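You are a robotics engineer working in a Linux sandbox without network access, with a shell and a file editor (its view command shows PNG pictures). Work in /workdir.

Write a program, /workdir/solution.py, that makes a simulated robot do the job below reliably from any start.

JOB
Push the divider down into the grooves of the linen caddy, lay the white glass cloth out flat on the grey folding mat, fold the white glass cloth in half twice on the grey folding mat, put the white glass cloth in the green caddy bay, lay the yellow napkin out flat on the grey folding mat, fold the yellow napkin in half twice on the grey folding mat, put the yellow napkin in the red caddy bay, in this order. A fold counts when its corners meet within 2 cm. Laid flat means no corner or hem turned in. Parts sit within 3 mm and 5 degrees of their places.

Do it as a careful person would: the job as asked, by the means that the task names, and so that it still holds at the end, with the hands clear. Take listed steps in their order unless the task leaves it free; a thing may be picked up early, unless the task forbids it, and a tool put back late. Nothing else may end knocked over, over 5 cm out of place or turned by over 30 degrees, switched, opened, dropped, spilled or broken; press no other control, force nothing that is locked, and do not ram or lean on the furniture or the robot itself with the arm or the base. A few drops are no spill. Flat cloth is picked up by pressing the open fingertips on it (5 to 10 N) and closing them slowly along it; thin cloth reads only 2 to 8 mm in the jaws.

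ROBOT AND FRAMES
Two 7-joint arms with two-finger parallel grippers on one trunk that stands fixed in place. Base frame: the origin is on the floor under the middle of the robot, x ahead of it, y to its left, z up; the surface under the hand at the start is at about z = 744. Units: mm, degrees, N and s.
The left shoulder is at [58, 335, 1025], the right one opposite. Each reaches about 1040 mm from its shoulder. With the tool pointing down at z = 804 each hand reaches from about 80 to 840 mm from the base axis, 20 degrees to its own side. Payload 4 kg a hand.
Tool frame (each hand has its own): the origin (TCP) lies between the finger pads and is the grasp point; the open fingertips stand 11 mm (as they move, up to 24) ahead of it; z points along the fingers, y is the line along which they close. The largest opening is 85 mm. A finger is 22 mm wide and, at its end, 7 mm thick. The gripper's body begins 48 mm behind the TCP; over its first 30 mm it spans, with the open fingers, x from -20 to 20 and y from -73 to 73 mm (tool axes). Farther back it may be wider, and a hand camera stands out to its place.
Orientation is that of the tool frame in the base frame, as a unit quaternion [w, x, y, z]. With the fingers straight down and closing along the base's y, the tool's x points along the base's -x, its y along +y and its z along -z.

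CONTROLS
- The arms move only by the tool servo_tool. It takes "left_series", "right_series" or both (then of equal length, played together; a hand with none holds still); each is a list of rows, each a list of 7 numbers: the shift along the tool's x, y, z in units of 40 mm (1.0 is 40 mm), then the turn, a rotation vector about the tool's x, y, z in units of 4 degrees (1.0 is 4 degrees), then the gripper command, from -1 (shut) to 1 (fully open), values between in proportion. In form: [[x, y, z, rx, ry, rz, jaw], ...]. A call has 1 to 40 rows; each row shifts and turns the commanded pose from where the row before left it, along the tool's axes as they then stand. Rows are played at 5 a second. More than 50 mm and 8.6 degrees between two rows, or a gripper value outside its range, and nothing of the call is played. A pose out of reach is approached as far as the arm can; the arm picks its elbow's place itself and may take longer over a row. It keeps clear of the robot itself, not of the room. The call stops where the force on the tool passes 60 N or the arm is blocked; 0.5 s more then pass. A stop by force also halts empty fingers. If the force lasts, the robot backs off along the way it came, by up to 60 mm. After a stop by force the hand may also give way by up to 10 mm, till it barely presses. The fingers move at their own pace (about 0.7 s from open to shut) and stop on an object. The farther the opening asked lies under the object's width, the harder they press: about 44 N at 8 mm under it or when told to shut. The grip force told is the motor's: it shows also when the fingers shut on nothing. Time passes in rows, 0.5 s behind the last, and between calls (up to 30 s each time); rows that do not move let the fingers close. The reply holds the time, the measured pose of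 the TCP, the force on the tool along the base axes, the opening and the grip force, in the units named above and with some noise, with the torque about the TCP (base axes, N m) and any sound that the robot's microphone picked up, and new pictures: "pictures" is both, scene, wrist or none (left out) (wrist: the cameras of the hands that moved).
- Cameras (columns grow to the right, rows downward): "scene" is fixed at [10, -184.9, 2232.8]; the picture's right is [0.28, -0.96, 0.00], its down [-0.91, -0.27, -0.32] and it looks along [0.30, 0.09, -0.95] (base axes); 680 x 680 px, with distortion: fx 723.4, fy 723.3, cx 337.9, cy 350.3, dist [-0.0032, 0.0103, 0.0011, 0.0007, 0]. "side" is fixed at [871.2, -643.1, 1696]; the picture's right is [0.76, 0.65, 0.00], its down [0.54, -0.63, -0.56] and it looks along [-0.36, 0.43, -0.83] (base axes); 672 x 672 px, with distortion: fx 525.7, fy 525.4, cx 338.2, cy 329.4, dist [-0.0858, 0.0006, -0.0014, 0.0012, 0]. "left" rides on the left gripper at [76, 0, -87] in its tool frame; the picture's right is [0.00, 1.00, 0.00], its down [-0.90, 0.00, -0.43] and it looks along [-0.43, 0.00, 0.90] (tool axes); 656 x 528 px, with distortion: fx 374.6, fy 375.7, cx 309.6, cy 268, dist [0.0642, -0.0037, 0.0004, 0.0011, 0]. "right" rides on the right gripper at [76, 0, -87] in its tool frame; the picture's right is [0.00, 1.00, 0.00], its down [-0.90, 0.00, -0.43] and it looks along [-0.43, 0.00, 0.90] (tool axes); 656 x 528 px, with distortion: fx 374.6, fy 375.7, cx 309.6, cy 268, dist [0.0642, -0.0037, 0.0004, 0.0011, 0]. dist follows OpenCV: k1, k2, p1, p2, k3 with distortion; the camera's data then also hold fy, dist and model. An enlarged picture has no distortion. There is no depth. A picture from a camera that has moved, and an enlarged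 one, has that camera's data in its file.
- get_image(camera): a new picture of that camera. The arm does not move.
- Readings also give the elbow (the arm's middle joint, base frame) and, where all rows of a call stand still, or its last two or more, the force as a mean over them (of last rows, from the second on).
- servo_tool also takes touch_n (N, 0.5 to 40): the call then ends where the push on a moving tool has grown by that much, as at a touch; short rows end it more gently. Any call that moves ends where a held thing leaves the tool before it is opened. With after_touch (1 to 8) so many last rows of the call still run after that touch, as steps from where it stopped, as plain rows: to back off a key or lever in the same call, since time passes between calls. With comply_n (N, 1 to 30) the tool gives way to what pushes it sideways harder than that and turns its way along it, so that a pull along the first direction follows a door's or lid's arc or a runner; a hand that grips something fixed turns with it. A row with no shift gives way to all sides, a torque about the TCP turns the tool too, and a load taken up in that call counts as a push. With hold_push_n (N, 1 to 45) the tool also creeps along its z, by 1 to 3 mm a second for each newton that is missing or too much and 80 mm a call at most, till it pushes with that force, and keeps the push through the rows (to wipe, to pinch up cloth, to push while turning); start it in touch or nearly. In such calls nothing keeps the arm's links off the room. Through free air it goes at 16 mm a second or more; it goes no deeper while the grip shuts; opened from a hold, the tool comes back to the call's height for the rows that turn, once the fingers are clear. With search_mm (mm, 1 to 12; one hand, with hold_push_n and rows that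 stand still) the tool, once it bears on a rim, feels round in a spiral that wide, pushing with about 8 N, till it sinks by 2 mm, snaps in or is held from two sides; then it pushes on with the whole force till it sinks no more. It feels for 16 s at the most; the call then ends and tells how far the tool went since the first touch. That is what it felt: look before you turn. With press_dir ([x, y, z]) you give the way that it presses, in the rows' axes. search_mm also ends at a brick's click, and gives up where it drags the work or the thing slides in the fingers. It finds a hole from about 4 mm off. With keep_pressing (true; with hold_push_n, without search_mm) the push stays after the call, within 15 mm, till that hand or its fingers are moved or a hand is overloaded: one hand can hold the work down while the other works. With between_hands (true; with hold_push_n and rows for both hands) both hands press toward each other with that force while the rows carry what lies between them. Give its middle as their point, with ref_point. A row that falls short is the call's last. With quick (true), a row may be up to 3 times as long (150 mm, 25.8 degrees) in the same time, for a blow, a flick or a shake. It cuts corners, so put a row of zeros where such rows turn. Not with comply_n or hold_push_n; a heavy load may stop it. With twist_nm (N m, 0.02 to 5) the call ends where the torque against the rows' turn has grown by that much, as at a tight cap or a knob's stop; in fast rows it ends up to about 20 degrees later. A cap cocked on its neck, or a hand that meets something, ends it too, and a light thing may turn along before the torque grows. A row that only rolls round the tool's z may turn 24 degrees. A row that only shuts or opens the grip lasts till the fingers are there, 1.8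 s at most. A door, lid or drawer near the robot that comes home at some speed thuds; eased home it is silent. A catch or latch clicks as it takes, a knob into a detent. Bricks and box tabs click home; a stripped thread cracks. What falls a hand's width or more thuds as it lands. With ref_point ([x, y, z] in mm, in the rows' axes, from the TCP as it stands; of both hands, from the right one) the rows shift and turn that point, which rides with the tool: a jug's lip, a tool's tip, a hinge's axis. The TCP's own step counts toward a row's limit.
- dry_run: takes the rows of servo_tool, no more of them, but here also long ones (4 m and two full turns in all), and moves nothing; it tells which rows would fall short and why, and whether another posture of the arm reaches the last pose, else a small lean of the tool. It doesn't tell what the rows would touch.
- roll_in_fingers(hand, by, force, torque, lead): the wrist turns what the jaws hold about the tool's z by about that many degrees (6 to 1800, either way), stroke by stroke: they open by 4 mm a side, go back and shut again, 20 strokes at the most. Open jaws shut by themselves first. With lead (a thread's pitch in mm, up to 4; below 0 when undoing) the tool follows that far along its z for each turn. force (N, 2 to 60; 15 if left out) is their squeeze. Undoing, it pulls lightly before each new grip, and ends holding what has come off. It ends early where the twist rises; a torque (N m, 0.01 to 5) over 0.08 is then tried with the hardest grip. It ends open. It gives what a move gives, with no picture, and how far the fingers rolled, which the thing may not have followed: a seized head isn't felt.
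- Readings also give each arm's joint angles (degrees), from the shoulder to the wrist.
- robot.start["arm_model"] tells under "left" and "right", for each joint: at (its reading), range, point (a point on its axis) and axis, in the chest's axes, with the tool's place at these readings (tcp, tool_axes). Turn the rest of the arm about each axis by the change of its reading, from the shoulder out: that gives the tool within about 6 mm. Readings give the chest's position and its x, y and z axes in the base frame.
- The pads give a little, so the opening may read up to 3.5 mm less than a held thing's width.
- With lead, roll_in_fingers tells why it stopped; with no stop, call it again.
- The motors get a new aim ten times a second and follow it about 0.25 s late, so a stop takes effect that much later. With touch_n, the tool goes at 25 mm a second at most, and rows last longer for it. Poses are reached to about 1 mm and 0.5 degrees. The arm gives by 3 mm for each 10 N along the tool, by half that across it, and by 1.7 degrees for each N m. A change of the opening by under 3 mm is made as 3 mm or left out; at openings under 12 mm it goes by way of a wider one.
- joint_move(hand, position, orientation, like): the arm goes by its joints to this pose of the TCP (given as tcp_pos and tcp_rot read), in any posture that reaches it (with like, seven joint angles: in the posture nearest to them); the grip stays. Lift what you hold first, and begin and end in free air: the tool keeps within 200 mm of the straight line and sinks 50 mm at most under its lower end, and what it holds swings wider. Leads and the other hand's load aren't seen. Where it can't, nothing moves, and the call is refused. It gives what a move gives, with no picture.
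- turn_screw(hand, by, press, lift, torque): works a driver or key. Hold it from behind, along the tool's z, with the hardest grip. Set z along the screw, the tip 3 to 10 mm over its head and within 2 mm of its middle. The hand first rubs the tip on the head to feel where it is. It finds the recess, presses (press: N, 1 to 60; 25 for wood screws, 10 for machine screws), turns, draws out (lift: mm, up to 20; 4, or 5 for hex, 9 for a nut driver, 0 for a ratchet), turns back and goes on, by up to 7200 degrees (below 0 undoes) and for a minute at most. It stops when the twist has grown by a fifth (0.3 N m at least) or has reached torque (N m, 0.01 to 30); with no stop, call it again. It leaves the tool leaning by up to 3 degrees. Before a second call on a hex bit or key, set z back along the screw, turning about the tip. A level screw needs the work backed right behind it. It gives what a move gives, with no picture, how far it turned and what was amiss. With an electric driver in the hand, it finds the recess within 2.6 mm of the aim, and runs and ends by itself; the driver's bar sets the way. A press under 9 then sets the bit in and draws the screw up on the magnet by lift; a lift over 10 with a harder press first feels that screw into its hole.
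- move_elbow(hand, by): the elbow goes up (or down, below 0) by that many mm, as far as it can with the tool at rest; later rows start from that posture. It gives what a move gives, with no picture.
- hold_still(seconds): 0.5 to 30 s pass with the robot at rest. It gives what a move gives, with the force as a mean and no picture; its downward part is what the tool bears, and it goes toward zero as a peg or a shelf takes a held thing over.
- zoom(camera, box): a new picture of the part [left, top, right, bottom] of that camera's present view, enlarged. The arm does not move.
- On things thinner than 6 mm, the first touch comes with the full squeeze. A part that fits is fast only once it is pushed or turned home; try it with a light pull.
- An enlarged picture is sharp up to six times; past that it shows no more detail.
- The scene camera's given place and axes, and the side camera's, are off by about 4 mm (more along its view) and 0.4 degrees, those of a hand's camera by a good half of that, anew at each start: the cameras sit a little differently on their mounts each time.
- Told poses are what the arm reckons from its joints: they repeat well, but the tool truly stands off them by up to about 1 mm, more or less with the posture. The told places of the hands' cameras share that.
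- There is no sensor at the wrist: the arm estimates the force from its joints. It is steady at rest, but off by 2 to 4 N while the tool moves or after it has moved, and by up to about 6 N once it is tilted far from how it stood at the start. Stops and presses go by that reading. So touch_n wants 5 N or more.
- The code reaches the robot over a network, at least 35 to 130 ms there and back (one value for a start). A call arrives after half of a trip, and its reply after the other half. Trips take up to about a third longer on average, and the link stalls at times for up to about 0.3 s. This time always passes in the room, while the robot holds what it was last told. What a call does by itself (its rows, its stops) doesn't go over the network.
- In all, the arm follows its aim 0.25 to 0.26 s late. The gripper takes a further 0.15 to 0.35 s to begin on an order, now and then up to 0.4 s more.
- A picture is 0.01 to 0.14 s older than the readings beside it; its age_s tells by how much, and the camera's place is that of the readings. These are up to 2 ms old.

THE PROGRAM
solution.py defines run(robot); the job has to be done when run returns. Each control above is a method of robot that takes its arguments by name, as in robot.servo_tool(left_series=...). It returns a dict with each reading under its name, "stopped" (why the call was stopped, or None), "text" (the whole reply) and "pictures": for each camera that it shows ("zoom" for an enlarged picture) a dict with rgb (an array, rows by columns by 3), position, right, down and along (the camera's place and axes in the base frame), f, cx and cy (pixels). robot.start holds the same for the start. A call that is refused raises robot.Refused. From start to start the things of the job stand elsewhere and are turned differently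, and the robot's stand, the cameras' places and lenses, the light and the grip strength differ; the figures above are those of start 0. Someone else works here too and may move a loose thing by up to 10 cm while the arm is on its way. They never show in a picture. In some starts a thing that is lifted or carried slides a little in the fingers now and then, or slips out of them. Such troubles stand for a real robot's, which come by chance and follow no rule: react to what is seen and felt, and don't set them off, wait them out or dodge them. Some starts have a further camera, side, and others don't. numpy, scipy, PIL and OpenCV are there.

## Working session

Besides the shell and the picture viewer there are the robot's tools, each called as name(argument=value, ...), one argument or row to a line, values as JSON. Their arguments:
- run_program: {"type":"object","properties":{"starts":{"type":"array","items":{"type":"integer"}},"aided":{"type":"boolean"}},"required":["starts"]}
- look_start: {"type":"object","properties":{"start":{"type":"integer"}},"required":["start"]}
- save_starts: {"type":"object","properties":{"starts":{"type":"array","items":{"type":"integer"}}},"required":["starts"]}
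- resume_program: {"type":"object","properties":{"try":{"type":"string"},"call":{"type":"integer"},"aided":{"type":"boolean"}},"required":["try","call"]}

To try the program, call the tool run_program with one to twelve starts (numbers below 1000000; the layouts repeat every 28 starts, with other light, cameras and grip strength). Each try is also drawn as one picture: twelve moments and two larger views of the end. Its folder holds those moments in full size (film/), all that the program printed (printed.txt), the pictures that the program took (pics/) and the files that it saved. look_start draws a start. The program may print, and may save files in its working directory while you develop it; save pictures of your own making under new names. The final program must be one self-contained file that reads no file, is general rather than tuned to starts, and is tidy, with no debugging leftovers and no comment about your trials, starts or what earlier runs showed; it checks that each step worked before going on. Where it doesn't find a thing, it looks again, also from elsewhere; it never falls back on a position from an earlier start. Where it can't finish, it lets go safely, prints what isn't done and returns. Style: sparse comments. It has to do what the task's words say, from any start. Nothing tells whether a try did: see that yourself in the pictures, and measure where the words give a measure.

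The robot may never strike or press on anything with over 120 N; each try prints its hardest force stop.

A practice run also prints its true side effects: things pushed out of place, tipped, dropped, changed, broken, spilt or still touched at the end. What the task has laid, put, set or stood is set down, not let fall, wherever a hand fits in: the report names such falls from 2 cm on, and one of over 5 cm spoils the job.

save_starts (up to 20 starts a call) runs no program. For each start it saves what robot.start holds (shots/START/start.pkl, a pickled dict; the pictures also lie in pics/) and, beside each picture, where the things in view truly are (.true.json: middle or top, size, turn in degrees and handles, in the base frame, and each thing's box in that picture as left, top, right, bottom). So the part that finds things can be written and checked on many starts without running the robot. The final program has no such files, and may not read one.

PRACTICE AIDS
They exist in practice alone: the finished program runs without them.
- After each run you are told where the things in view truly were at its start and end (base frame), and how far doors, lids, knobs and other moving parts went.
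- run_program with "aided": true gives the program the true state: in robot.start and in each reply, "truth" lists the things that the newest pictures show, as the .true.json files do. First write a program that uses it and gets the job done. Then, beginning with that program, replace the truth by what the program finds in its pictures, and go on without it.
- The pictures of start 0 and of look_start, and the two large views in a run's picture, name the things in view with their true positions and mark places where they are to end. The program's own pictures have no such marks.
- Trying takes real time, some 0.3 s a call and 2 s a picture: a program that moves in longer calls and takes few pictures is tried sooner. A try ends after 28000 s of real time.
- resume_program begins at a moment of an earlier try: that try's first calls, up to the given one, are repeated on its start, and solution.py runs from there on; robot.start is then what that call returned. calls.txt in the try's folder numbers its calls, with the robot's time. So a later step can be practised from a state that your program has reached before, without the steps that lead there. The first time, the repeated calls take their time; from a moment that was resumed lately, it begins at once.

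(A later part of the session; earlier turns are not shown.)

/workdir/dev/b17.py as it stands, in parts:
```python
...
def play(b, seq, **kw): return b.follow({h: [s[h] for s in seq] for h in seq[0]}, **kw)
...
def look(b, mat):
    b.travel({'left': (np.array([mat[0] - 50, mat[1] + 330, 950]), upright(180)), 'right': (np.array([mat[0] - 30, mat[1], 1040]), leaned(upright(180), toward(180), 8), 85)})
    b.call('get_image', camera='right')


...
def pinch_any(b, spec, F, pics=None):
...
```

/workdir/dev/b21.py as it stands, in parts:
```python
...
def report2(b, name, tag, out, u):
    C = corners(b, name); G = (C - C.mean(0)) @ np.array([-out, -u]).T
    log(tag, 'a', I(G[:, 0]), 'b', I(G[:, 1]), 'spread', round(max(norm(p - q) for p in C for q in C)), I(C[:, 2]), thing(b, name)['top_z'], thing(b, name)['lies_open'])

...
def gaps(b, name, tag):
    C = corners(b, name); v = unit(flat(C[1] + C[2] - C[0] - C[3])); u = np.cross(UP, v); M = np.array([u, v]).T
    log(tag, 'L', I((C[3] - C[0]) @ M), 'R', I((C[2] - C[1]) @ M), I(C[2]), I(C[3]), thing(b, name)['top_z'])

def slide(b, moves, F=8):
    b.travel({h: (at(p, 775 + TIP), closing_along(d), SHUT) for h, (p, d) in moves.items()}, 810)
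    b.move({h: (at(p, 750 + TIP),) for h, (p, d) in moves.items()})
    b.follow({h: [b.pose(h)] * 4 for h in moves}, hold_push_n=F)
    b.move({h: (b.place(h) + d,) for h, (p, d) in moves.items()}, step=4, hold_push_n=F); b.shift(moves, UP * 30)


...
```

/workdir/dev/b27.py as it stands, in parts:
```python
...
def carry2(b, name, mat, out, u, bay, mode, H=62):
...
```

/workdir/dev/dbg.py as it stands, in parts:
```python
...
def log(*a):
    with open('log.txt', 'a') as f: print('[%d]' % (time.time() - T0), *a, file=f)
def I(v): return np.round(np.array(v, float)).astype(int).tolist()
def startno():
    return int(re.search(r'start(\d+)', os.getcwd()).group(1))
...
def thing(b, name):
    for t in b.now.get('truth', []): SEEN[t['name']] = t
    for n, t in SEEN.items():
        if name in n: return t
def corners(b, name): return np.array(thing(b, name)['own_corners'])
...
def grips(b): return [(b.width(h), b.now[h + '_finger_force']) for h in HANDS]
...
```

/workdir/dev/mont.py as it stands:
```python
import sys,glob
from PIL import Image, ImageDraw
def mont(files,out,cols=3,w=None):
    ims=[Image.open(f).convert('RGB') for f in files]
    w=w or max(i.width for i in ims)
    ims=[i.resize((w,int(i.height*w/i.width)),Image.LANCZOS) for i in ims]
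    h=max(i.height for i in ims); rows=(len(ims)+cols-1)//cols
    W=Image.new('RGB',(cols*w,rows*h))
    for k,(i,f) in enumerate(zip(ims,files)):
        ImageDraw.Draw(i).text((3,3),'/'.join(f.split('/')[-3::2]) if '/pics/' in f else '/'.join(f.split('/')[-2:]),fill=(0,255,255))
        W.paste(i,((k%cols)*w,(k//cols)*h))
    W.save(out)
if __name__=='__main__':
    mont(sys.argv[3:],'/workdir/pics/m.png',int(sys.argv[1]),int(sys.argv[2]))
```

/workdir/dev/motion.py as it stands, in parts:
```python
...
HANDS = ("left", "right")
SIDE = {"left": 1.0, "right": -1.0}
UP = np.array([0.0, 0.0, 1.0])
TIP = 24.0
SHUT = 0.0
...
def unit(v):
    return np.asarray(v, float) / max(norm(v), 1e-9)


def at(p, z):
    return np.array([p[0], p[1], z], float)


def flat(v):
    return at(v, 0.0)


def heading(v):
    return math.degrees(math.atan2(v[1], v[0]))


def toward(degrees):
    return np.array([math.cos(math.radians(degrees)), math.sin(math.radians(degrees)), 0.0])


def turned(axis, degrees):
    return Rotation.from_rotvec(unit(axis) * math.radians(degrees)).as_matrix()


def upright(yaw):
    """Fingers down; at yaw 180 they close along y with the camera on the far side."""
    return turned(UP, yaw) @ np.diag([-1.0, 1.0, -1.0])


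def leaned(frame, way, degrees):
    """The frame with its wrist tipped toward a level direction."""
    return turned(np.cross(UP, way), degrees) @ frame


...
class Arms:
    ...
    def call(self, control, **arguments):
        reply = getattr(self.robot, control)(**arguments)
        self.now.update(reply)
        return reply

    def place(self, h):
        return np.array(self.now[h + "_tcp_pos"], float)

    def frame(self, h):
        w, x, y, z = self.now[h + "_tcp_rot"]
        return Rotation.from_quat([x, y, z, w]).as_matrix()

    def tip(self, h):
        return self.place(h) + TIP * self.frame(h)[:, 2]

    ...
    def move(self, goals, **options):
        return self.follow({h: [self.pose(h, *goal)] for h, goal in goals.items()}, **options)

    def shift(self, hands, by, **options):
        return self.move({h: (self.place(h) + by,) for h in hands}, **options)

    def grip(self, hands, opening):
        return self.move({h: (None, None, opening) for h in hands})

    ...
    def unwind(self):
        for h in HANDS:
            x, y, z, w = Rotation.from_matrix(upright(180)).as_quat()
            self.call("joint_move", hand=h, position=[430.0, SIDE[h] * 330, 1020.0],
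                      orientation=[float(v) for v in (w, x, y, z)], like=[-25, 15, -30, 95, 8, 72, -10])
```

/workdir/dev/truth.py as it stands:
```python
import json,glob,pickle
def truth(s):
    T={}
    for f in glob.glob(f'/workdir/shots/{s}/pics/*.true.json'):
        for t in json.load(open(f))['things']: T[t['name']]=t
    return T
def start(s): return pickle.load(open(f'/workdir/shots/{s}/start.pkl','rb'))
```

```bash
cd /workdir; cat dev/b26.py dev/e26.py | head -150; cat dev/lg.sh; cat dev/pm.py
```

```text
def fold1n(b, name, mat, L, W, w, phi, z=746, skew=0):
    C = corners(b, name); u = unit(flat(C[3] - C[2]))
    P = dict(left=C[3] + unit(flat(C[0] - C[3])) * (L / 2 + skew) - u * 19, right=C[2] + unit(flat(C[1] - C[2])) * (L / 2 - skew) + u * 19)
    m = at((P['left'] + P['right']) / 2, z); u = unit(flat(P['left'] - P['right'])); sep = norm(flat(P['left'] - P['right']))
    pinch2(b, m, u, sep, 0, w, 8)
    u1 = toward(90 + phi); v = -np.cross(u1, UP)
    drape(b, m, u, sep, 0, L / 2 - w / 2, mat - v * 75, u1, v, L / 2 + 10)

def frame2(b, name):
    C = corners(b, name); v = unit(flat(C[1] + C[2] - C[0] - C[3])); return C, v, np.cross(UP, v)

def gaps2(b, name, tag):
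    C, v, u = frame2(b, name); M = np.array([u, v]).T
    log(tag, 'L d,l', I((C[3] - C[0]) @ M), 'R', I((C[2] - C[1]) @ M), thing(b, name)['top_z'])

def report3(b, name, tag, v, u):
    C = corners(b, name)[[3, 0, 1, 2]]; G = (C - C.mean(0)) @ np.array([-v, u]).T
    log(tag, 'top..bottom a', I(G[:, 0]), 'b', I(G[:, 1]), 'spread', round(max(norm(p - q) for p in C for q in C)), I(C[:, 2] - 745), thing(b, name)['top_z'], thing(b, name)['lies_open'])

def run(robot):
    b = Arms(robot); k = startno() // 28 % 6; name = 'white'
    mat = np.array(thing(b, 'mat')['top'])
    b.unwind()
    fold1n(b, name, mat, 280, 360, 46, 14, 742)
    gaps2(b, name, 'gaps')
    share = [0, .25, .5][k % 3]; w = 42; log('share', share)
    C, v, u = frame2(b, name)
    if k >= 3:
        slide(b, {'left': (C[3] + v * 35 - u * 25, v * 7)}); gaps2(b, name, 'slid'); C, v, u = frame2(b, name)
    l = (C[3] - C[0]) @ v; e = min(l * .83 - 3, 9)
    E0 = at(C[0], 746) - u * 14
    S0 = at(C[0], 746) + v * l / 2 - u * 120
    fl = leaned(upright(heading(u) + 180), -v, 2.5); fr = leaned(upright(heading(-u) + 180), -u, 4)
    E = E0 + v * (e + w / 2); S = S0 + v * (e + w / 2 - l / 2) + UP * 2
    pinch_any(b, {'left': (E, E + v * w * (.5 - share), fl, w), 'right': (S, S + v * w * (.5 - share), fr, w)}, 8, pics=True)
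    b.call('get_image', camera='left')
    P = {h: at(b.tip(h), 745) for h in HANDS}; R = {h: b.frame(h) for h in HANDS}
    o = (P['left'] - E0) @ v; top = (corners(b, name) - C) @ v; log('  moved', I(top), 'o', round(o))
    def go(points, tag=None, side=0, **kw):
        r = b.follow({h: [(P[h] + v * (s - o) + u * side + UP * z - TIP * R[h][:, 2], R[h], SHUT) for s, z in points] for h in HANDS}, **kw)
        if r['stopped']: log('STOP', r['stopped'])
        if tag:
            D = corners(b, name)[[3, 0, 1, 2]]; log(tag, points[-1], 's', I((D - C[0]) @ v), 'b', I((D - C[0]) @ u), 'z', I(D[:, 2] - 745), grips(b))
    go([(o, 15), (o + 20, 60)], 'lift', step=15, pictures='wrist')
    go([(o + 20, 250), (-30, 340), (-30, 340), (-30, 340)], 'hang', step=22)
    peek(b, P['left'] + UP * 180, 220)
    go([(-10, 295), (35, 285), (262, 100)], 'out', step=16)
    go([(190, 97), (150, 88)], 'back', step=16, pictures='wrist')
    D = corners(b, name); off = (D[1] + D[2] - C[0] - C[3]) / 2; ds, db = off @ v, off @ u; log('  off', round(ds), round(db))
    go([(115 + ds, 72), (78 + ds, 42), (o + 6 + ds, 16), (o + ds, 8)], 'down', side=db, step=12)
    b.shift(HANDS, -UP * 2)
    b.follow({h: [b.pose(h)] * 4 for h in HANDS}, hold_push_n=8)
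    b.follow({h: [(b.place(h) - v * x * (.5 - share), b.frame(h), x) for x in (14, 22, 30, 38, 46, 46)] for h in HANDS}, hold_push_n=8)
    b.shift(HANDS, UP * 45, pictures='wrist')
    report3(b, name, 'FOLD2', v, u)
    look(b, mat)
#!/bin/bash
# lg.sh RUN [exclude-regex]
for d in /workdir/runs/$1_start*; do echo "== ${d##*_}"; grep -vE "${2:-^$}" $d/log.txt | cut -c1-220 | sed 's/^\[[0-9]*\] //'; done
# pm.py RUN COLS WIDTH start:idx,idx ... (idx into the sorted list of non-initial pictures)
import sys,glob
sys.path.insert(0,'/workdir/dev')
from mont import mont
run,cols,w=sys.argv[1],int(sys.argv[2]),int(sys.argv[3]); files=[]
for a in sys.argv[4:]:
    s,ix=a.split(':')
    fs=[f for f in sorted(glob.glob(f'/workdir/runs/{run}_start{s}/pics/*.png')) if '/000_' not in f]
    files+=[fs[int(i)] for i in ix.split(',') if -len(fs)<=int(i)<len(fs)] if ix else fs
mont(files,'/workdir/pics/m.png',cols,w)
```

View /workdir/start0/pics/000_scene.png

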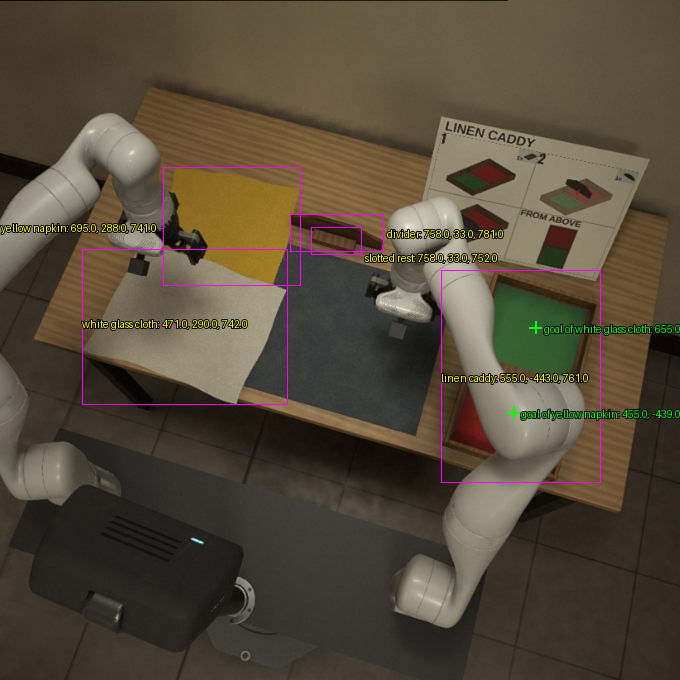

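```bash
cd /workdir; for r in 023 029 033 034; do echo "#### $r"; dev/lg.sh $r | grep -E "==|FOLD2|pinch|slid|END|hang s" | cut -c1-170; done
```

```text
#### 023
== start11
  pinch [(2.7, 10.0, 742), (2.7, 11.5, 741)] 758.0
  pinch [(4.3, 7.4, 746), (2.7, 4.5, 746)] 782.0
FOLD2 over 7 soff -3 shift 0 a [-3, 3, 4, -3] b [6, 2, -3, -5] spread 11 [745, 748, 747, 746] 775.0 0.26
  pinch [(5.9, 16.6, 746)] 779.0
END 30 8 a [-27, 9, 10, 8] b [19, -10, -8, -1] spread 46 [748, 750, 748, 748] 786.0 0.27
== start123
  pinch [(2.8, 8.4, 742), (2.8, 12.0, 742)] 758.0
  pinch [(8.0, 26.1, 747), (2.8, 2.9, 746)] 785.0
FOLD2 over 7 soff 7 shift 0 a [-2, 1, 4, -3] b [14, -7, -7, 0] spread 21 [745, 749, 746, 746] 791.0 0.26
  pinch [(10.8, 27.0, 746)] 790.0
END 30 8 a [19, -5, 34, -48] b [20, 62, -70, -11] spread 138 [748, 748, 759, 748] 816.0 0.26
== start151
  pinch [(3.2, 5.6, 742), (2.7, 10.9, 742)] 758.0
  pinch [(4.1, 6.0, 746), (4.1, 5.9, 746)] 768.0
FOLD2 over 7 soff 7 shift 4 a [-8, 12, 12, -17] b [9, 0, 1, -10] spread 31 [745, 747, 745, 747] 769.0 0.28
  pinch [(4.1, 21.4, 747)] 778.0
END 42 3 a [-17, 7, 21, -10] b [17, 2, -7, -11] spread 45 [748, 750, 748, 748] 777.0 0.3
== start39
  pinch [(3.0, 4.6, 741), (3.0, 3.9, 742)] 758.0
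  pinch [(8.4, 19.6, 746), (4.9, 2.7, 746)] 774.0
FOLD2 over 7 soff -3 shift 4 a [-5, 6, 7, -8] b [9, -1, -3, -4] spread 17 [745, 750, 749, 747] 775.0 0.26
  pinch [(9.1, 20.0, 748)] 786.0
END 42 3 a [8, 6, 30, -44] b [29, 3, -6, -26] spread 77 [748, 750, 748, 749] 807.0 0.24
== start67
  pinch [(2.5, 31.5, 742), (2.8, 9.1, 742)] 758.0
  pinch [(7.1, 19.1, 746), (2.5, 9.2, 746)] 781.0
FOLD2 over 7 soff 2 shift 0 a [-24, 7, 15, 2] b [8, 4, 1, -14] spread 39 [745, 747, 745, 745] 778.0 0.27
  pinch [(4.7, 6.7, 746)] 773.0
END 30 8 a [4, 18, 7, -29] b [45, 57, -9, -92] spread 156 [748, 749, 748, 747] 806.0 0.27
== start95
  pinch [(2.9, 11.5, 741), (2.9, 7.4, 742)] 758.0
  pinch [(6.7, 21.2, 746), (2.4, 15.7, 745)] 779.0
FOLD2 over 7 soff 2 shift 4 a [1, 3, 0, -3] b [2, -1, -1, -1] spread 7 [745, 750, 748, 746] 785.0 0.25
  pinch [(2.4, 35.9, 747)] 784.0
END 42 3 a [-4, -17, 19, 2] b [71, 46, -93, -24] spread 165 [748, 750, 748, 748] 795.0 0.3
#### 029
== start11
  pinch [(3.2, 4.7, 741), (2.7, 7.0, 742)] 758.0
slid L [2, 13] R [4, 11] [450, -287, 745] [367, 58, 745] 758.0
  pinch [(7.6, 22.2, 746), (2.7, 6.9, 746)] 768.0
FOLD2 a [-12, -23, 14, 21] b [78, 65, -104, -39] spread 184 [745, 745, 745, 745] 785.0 0.35
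  pinch [(4.9, 6.2, 745)] 787.0
END green 20 5 lean 0 a [-8, -12, 13, 7] b [73, 60, -88, -45] spread 170 [747, 748, 796, 781] 796.0 0.35
== start123
  pinch [(2.8, 6.7, 742), (2.8, 11.5, 742)] 758.0
slid L [5, 8] R [2, 11] [448, -290, 745] [365, 59, 745] 759.0
  pinch [(7.6, 21.0, 747), (4.0, 3.2, 746)] 777.0
FOLD2 a [7, -9, 0, 3] b [5, 2, 2, -8] spread 17 [747, 745, 747, 748] 779.0 0.26
  pinch [(2.0, 26.9, 746)] 777.0
END green 20 5 lean 0 a [-3, -8, 4, 6] b [12, 0, -1, -11] spread 25 [748, 748, 750, 751] 770.0 0.28
== start151
  pinch [(4.1, 4.1, 742), (4.4, 2.1, 742)] 758.0
slid L [2, 8] R [2, 15] [451, -293, 745] [364, 58, 745] 763.0
  pinch [(4.4, 7.4, 747), (3.6, 7.3, 745)] 776.0
FOLD2 a [8, -11, 2, 1] b [1, 7, 4, -12] spread 23 [746, 745, 745, 747] 779.0 0.27
  pinch [(2.0, 21.8, 746)] 776.0
END green 20 5 lean 0 a [0, -9, 4, 4] b [7, 6, 2, -15] spread 26 [749, 748, 749, 751] 781.0 0.27
== start39
  pinch [(3.0, 6.3, 741), (3.0, 4.3, 742)] 758.0
slid L [4, 7] R [3, 11] [449, -290, 745] [364, 60, 745] 761.0
  pinch [(2.3, 4.6, 746), (2.7, 4.7, 746)] 776.0
FOLD2 a [5, -5, 1, -1] b [7, -5, -3, 1] spread 17 [748, 745, 747, 747] 770.0 0.26
  pinch [(3.0, 11.2, 746)] 773.0
END green 20 5 lean 0 a [-3, -5, 4, 4] b [14, -6, -6, -3] spread 21 [749, 748, 750, 751] 772.0 0.28
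== start67
  pinch [(2.8, 15.3, 742), (2.8, 6.4, 742)] 758.0
slid L [4, 8] R [2, 12] [450, -289, 745] [367, 61, 745] 760.0
  pinch [(7.1, 22.0, 746), (2.5, 12.5, 746)] 772.0
FOLD2 a [7, -15, 2, 7] b [4, -2, -20, 18] spread 39 [746, 745, 745, 745] 776.0 0.28
  pinch [(5.9, 10.6, 747)] 781.0
END green 20 5 lean 0 a [4, -13, 6, 3] b [5, -3, -18, 16] spread 34 [750, 748, 748, 748] 779.0 0.28
== start95
  pinch [(2.9, 9.4, 741), (2.4, 13.4, 742)] 758.0
slid L [4, 10] R [3, 11] [451, -288, 745] [368, 60, 745] 759.0
  pinch [(2.4, 8.8, 746), (3.1, 6.6, 745)] 775.0
FOLD2 a [4, -5, 1, 0] b [9, -5, -6, 2] spread 17 [747, 745, 747, 747] 765.0 0.28
  pinch [(1.9, 36.1, 746)] 775.0
END green 20 5 lean 0 a [-2, -5, 4, 3] b [14, -6, -8, -1] spread 23 [749, 748, 749, 751] 773.0 0.29
#### 033
== start11
  pinch [(2.7, 10.0, 742), (2.7, 11.5, 741)] 758.0
slid L [4, 10] R [3, 12] [447, -290, 745] [365, 59, 745] 760.0
  pinch [(2.4, 8.4, 746), (2.7, 6.1, 745)] 780.0
hang s [-57, -15, -17, -53] b [66, 48, 43, 58] z [34, 42, 26, 33] [(2.4, 8.6), (2.4, 6.3)]
FOLD2 a [2, -3, 2, -1] b [13, -13, -4, 4] spread 27 [747, 745, 747, 747] 771.0 0.27
  pinch [(7.6, 22.0, 748)] 771.0
END green scoop a [-3, -3, 3, 3] b [18, -13, -7, 1] spread 31 [748, 748, 750, 751] 771.0 0.28
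== start123
  pinch [(2.8, 8.4, 742), (2.8, 12.0, 742)] 758.0
slid L [5, 9] R [3, 12] [449, -290, 745] [365, 60, 745] 760.0
  pinch [(2.4, 9.9, 746), (2.4, 7.9, 746)] 776.0
hang s [-47, -22, -23, -44] b [50, 57, 45, 58] z [26, 47, 26, 31] [(2.4, 9.4), (2.4, 7.7)]
FOLD2 a [11, -13, 1, 1] b [-6, 8, 0, -2] spread 27 [747, 745, 747, 748] 779.0 0.27
  pinch [(7.6, 16.2, 748)] 782.0
END green scoop a [-1, -9, 4, 6] b [6, 5, -3, -8] spread 20 [751, 748, 750, 751] 777.0 0.28
== start151
  pinch [(2.7, 5.7, 742), (3.6, 3.1, 742)] 758.0
slid L [5, 9] R [3, 11] [450, -291, 745] [366, 59, 745] 760.0
  pinch [(9.2, 21.7, 747), (3.6, 5.1, 746)] 778.0
hang s [-57, -4, 2, -29] b [8, 4, 43, 32] z [30, 28, 29, 32] [(2.4, 6.6), (2.7, 3.2)]
FOLD2 a [14, -15, 1, 0] b [-13, -11, 17, 6] spread 32 [745, 745, 745, 747] 774.0 0.27
  pinch [(4.1, 4.4, 746)] 782.0
END green scoop a [-7, -8, 6, 9] b [7, -14, 12, -6] spread 29 [751, 748, 748, 751] 776.0 0.28
== start39
  pinch [(3.4, 5.3, 741), (3.0, 3.9, 742)] 758.0
slid L [5, 8] R [3, 12] [445, -288, 745] [367, 64, 745] 760.0
  pinch [(6.1, 18.3, 746), (3.4, 4.8, 746)] 795.0
hang s [-54, -14, -16, -51] b [11, 14, 28, 38] z [20, 43, 30, 31] [(2.3, 8.8), (2.7, 2.9)]
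FOLD2 a [15, -11, -4, 0] b [-5, -11, -1, 17] spread 29 [745, 745, 746, 745] 773.0 0.29
  pinch [(6.1, 5.4, 748)] 767.0
END green scoop a [4, -8, 2, 2] b [4, -10, -5, 10] spread 23 [751, 748, 750, 749] 774.0 0.29
== start67
  pinch [(2.8, 15.3, 742), (2.8, 6.4, 742)] 758.0
slid L [4, 7] R [3, 12] [451, -290, 745] [367, 62, 745] 760.0
  pinch [(2.5, 4.2, 746), (2.5, 8.3, 746)] 779.0
hang s [-49, -20, -22, -46] b [63, 34, 39, 52] z [32, 32, 25, 31] [(2.5, 4.2), (2.5, 8.0)]
FOLD2 a [4, -6, 1, 1] b [9, -4, -4, -1] spread 16 [747, 745, 746, 748] 771.0 0.26
  pinch [(6.5, 14.5, 748)] 774.0
END green scoop a [-1, -6, 3, 4] b [11, -2, -5, -3] spread 16 [750, 748, 750, 751] 773.0 0.28
== start95
  pinch [(2.9, 10.0, 741), (2.9, 7.3, 741)] 758.0
slid L [4, 11] R [2, 12] [452, -289, 745] [371, 59, 745] 759.0
  pinch [(3.1, 7.3, 746), (2.4, 17.0, 746)] 777.0
hang s [-41, -9, -12, -40] b [64, 43, 48, 60] z [30, 32, 26, 30] [(2.4, 4.3), (2.4, 16.2)]
FOLD2 a [6, -8, 1, 1] b [11, -6, -9, 4] spread 21 [745, 745, 746, 746] 770.0 0.27
  pinch [(1.9, 35.6, 746)] 773.0
END green scoop a [-2, -6, 4, 4] b [13, -4, -8, -2] spread 21 [750, 748, 750, 751] 774.0 0.29
#### 034
== start11
  pinch [(3.2, 5.7, 742), (2.7, 5.0, 741)] 758.0
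== start123
  pinch [(2.8, 8.6, 742), (2.8, 8.4, 742)] 758.0
slid L [7, 10] R [-3, 7] [449, -290, 745] [366, 59, 745] 760.0
  pinch [(2.4, 5.2, 747), (2.4, 11.1, 746)] 777.0
hang s [-53, -17, -20, -42] b [54, 32, 47, 48] z [31, 29, 25, 29] [(2.4, 4.5), (2.4, 11.7)]
FOLD2 a [1, -3, 2, 0] b [10, -12, -3, 4] spread 22 [748, 745, 747, 747] 774.0 0.27
== start151
  pinch [(2.4, 21.9, 742), (3.6, 3.7, 742)] 758.0
slid L [5, 10] R [-4, 8] [449, -289, 745] [369, 62, 745] 761.0
  pinch [(2.7, 3.1, 747), (2.7, 5.3, 746)] 776.0
hang s [-55, -20, -22, -40] b [52, 30, 49, 49] z [33, 29, 26, 29] [(2.4, 2.5), (2.7, 5.2)]
FOLD2 a [-3, -2, 4, 1] b [13, -14, -4, 5] spread 27 [746, 745, 746, 747] 773.0 0.28
== start39
  pinch [(2.7, 10.0, 741), (3.0, 3.3, 743)] 758.0
== start67
  pinch [(2.8, 11.4, 742), (2.8, 6.8, 742)] 758.0
slid L [8, 9] R [-4, 6] [451, -289, 745] [367, 60, 745] 759.0
  pinch [(6.8, 21.7, 748), (1.9, 31.5, 746)] 787.0
hang s [-62, -17, -17, -57] b [13, 22, 32, 36] z [19, 44, 27, 33] [(1.9, 32.2), (1.9, 31.6)]
FOLD2 a [25, -25, -2, 2] b [-3, -10, -2, 14] spread 51 [745, 745, 745, 745] 778.0 0.28
== start95
  pinch [(2.9, 12.0, 742), (2.9, 8.8, 741)] 758.0
slid L [6, 11] R [-1, 8] [455, -290, 745] [369, 58, 745] 758.0
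  pinch [(3.1, 8.1, 746), (1.9, 35.9, 745)] 780.0
hang s [-39, 8, 9, -38] b [49, 14, 30, 47] z [30, 35, 29, 29] [(2.4, 5.7), (1.9, 35.5)]
FOLD2 a [3, -3, 0, 0] b [19, -23, -9, 13] spread 42 [745, 745, 746, 745] 773.0 0.28
```

```bash
cd /workdir; dev/lg.sh 033 | grep -E "edge corr|mids" | head -6; python3 - <<'E'
import sys; sys.path.insert(0,'dev')
from truth import truth
import numpy as np
for s in range(28):
    T=truth(s)
    T=T if isinstance(T,dict) else {t['name']:t for t in T}
    m=[v for k,v in T.items() if 'mat' in k][0]; y=[v for k,v in T.items() if 'yellow' in k and 'goal' not in k][0]
    M=np.array(m['top']); C=np.array(y['own_corners'])-M
    print(s, M[:2].round(), C[:,:2].round().astype(int).tolist())
E
```

```text
  mids [np.float64(-0.7), np.float64(0.8), np.float64(1.2), np.float64(1.3)] lo,hi -12 132
  edge corr 2.5 width 145 eo 5.6
  mids [np.float64(1.1), np.float64(2.8), np.float64(3.5), np.float64(3.8)] lo,hi -11 132
  edge corr -1.0 width 143 eo 5.4
  mids [np.float64(2.9), np.float64(4.2), np.float64(4.8), np.float64(5.1)] lo,hi -12 133
  edge corr -0.25 width 145 eo 2.1
0 [535. -45.] [[-11, 475], [18, 174], [321, 197], [291, 498]]
1 [ 535. -195.] [[2, 555], [-20, 253], [283, 226], [304, 528]]
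2 [ 485. -145.] [[96, 493], [79, 191], [382, 168], [399, 470]]
3 [585. -95.] [[3, 467], [101, 181], [390, 273], [292, 559]]
4 [585. -95.] [[93, 553], [31, 257], [327, 189], [388, 485]]
5 [585. -95.] [[17, 501], [-1, 200], [301, 174], [320, 476]]
6 [485. -95.] [[72, 559], [48, 258], [350, 228], [374, 530]]
7 [535. -45.] [[71, 546], [12, 250], [309, 185], [367, 482]]
8 [ 435. -195.] [[65, 502], [61, 200], [365, 190], [369, 492]]
9 [485.   5.] [[-22, 487], [60, 196], [354, 273], [271, 564]]
10 [485. -95.] [[27, 492], [67, 192], [369, 226], [329, 526]]
11 [485. -95.] [[30, 588], [10, 287], [313, 261], [332, 563]]
12 [535. -45.] [[133, 568], [7, 293], [280, 161], [406, 436]]
13 [435. -95.] [[-12, 517], [67, 226], [362, 299], [282, 591]]
14 [ 585. -145.] [[7, 550], [45, 250], [347, 283], [308, 583]]
15 [485. -45.] [[21, 522], [54, 222], [357, 249], [323, 550]]
16 [485.   5.] [[84, 548], [6, 256], [297, 171], [376, 463]]
17 [585. -95.] [[123, 590], [5, 311], [282, 188], [400, 466]]
18 [585.   5.] [[94, 516], [28, 220], [323, 148], [389, 443]]
19 [535. -45.] [[78, 596], [26, 298], [324, 240], [376, 538]]
20 [ 535. -145.] [[27, 456], [122, 169], [412, 258], [317, 545]]
21 [535. -45.] [[106, 550], [3, 266], [286, 157], [389, 441]]
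22 [485. -95.] [[15, 538], [1, 235], [304, 215], [318, 518]]
23 [485. -95.] [[32, 531], [31, 229], [334, 222], [335, 524]]
24 [ 485. -145.] [[125, 542], [38, 252], [327, 159], [414, 449]]
25 [535. -45.] [[90, 498], [12, 206], [304, 122], [382, 414]]
26 [535. -45.] [[42, 531], [33, 229], [337, 214], [345, 516]]
27 [ 435. -195.] [[20, 501], [-9, 200], [292, 164], [322, 465]]
```

```bash
cd /workdir; cat > dev/b29.py <<'E'

def held_pair(b, u0):
    """Returns f(middle, heading of the line, opening) -> poses, keeping the hands' present relation."""
    T = {h: flat(b.tip(h)) for h in HANDS}; c = (T['left'] + T['right']) / 2; R = {h: b.frame(h) for h in HANDS}
    def poses(m, u, opening=SHUT):
        Z = turned(UP, u - u0)
        return {h: (m + Z @ (T[h] - c) - TIP * (Z @ R[h])[:, 2], Z @ R[h], opening) for h in HANDS}
    return c, poses

def fold1x(b, name, mat, L, off, w=46, z=742):
    C = corners(b, name); u = unit(flat(C[3] - C[2]))
    P = dict(left=C[3] + unit(flat(C[0] - C[3])) * (L / 2 - 3) - u * 19, right=C[2] + unit(flat(C[1] - C[2])) * L / 2 + u * 19)
    u = unit(flat(P['left'] - P['right'])); f = upright(heading(u) + 180)
    pinch_any(b, {h: (at(P[h], z), at(P[h], z), f, w) for h in HANDS}, 8)
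    c, poses = held_pair(b, heading(u)); hang = L / 2 - w / 2; length = L / 2 + 10; v = -Y
    land = mat + Y * (215 + off) - X * 20
    play(b, [poses(at(c, 745 + hang + 25), heading(u))], step=20)
    r = play(b, [poses(at(land - v * 35, 745 + hang + 30), 0)], step=20, turn=4)
    log('  hang', grips(b), r['stopped'], [I(b.tip(h) - mat) for h in HANDS])
    play(b, [poses(at(land + v * 25, 745 + hang - 20), 0), poses(at(land + v * (length - 45), 773), 0), poses(at(land + v * (length - 15), 755), 0)], step=15)
    b.move({h: (b.place(h) + v * 15, None, 32) for h in HANDS}, step=5)
    b.shift(HANDS, v * 30, step=10); b.shift(HANDS, UP * 50)
    gaps(b, name, 'FOLD1'); log('  ', I(corners(b, name) - mat))

def drape2(b, name, end, u0, u1, sign, half=180):
    c, poses = held_pair(b, u0); v = toward(u1 + sign * 90); k = half - 180
    def go(points, **kw):
        r = play(b, [poses(at(end + v * (s - 250 - k), 745 + z), u1) for s, z in points], **kw)
        if r['stopped']: log('STOP', r['stopped'])
    play(b, [poses(at(c, 745 + 197 + k), u0)], step=18)
    go([(-25, 197 + k)], step=18, turn=4)
    C = corners(b, name); m = (b.tip('left') + b.tip('right')) / 2; u = unit(flat(b.tip('left') - b.tip('right')))
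    log('  hang s', I((C - m) @ v), 'b', I((C - m) @ -u), 'z', I(C[:, 2] - 745), grips(b))
    go([(0, 165 + k), (45, 158 + k), (225 + k, 28), (250 + k, 10)], step=14)
    b.grip(HANDS, 26); b.move({h: (b.place(h) + u * SIDE[h] * 28 + UP * 10,) for h in HANDS}, step=10); b.shift(HANDS, UP * 50)
    return v, u
E
cat > dev/e29.py <<'E'

def run(robot):
    b = Arms(robot); k = startno() // 28 % 6; name = 'white'
    mat = np.array(thing(b, 'mat')['top'])
    b.unwind()
    fold1x(b, name, mat, 280, 32)
    C = corners(b, name); v = unit(flat(C[0] + C[3] - C[1] - C[2])); u = np.cross(UP, v)
    if k % 2:
        l = ((C[0] - C[3]) @ v + (C[1] - C[2]) @ v) / 2
        slide(b, {'left': (C[0] - v * 40 - u * 55, -v * l * 1.3), 'right': (C[1] + v * 40 - u * 55, -v * l * 1.3)})
        gaps(b, name, 'slid'); C = corners(b, name)
    look(b, mat + Y * 100)
    c = at(C.mean(0), 742); top = at((C[0] + C[1]) / 2, 742) - u * 7
    E = c + u * ((top - c) @ u - [13, 13, 13, 13, 5, 5][k]); S = c - u * (132 - 23) - v * 3 + UP * 6
    log('  E', I(E - mat))
    fl = upright(heading(u) + 180); fr = leaned(upright(heading(-u) + 180), -u, 4)
    pinch_any(b, {'left': (E, E, fl, 46), 'right': (S, S, fr, 46)}, 8, pics=True)
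    b.call('get_image', camera='left')
    v, u = drape2(b, name, mat - Y * 60 - X * 20, heading(u), 14, -1)
    report2(b, name, 'FOLD2', v, -u)
    look(b, mat)
    carry2(b, name, mat, v, u, 'green', 'scoop')
E
cat dev/motion.py dev/view.py dev/dbg.py dev/b17.py dev/b21.py dev/b27.py dev/b29.py dev/e29.py > solution.py
```

```text
(no output)
```

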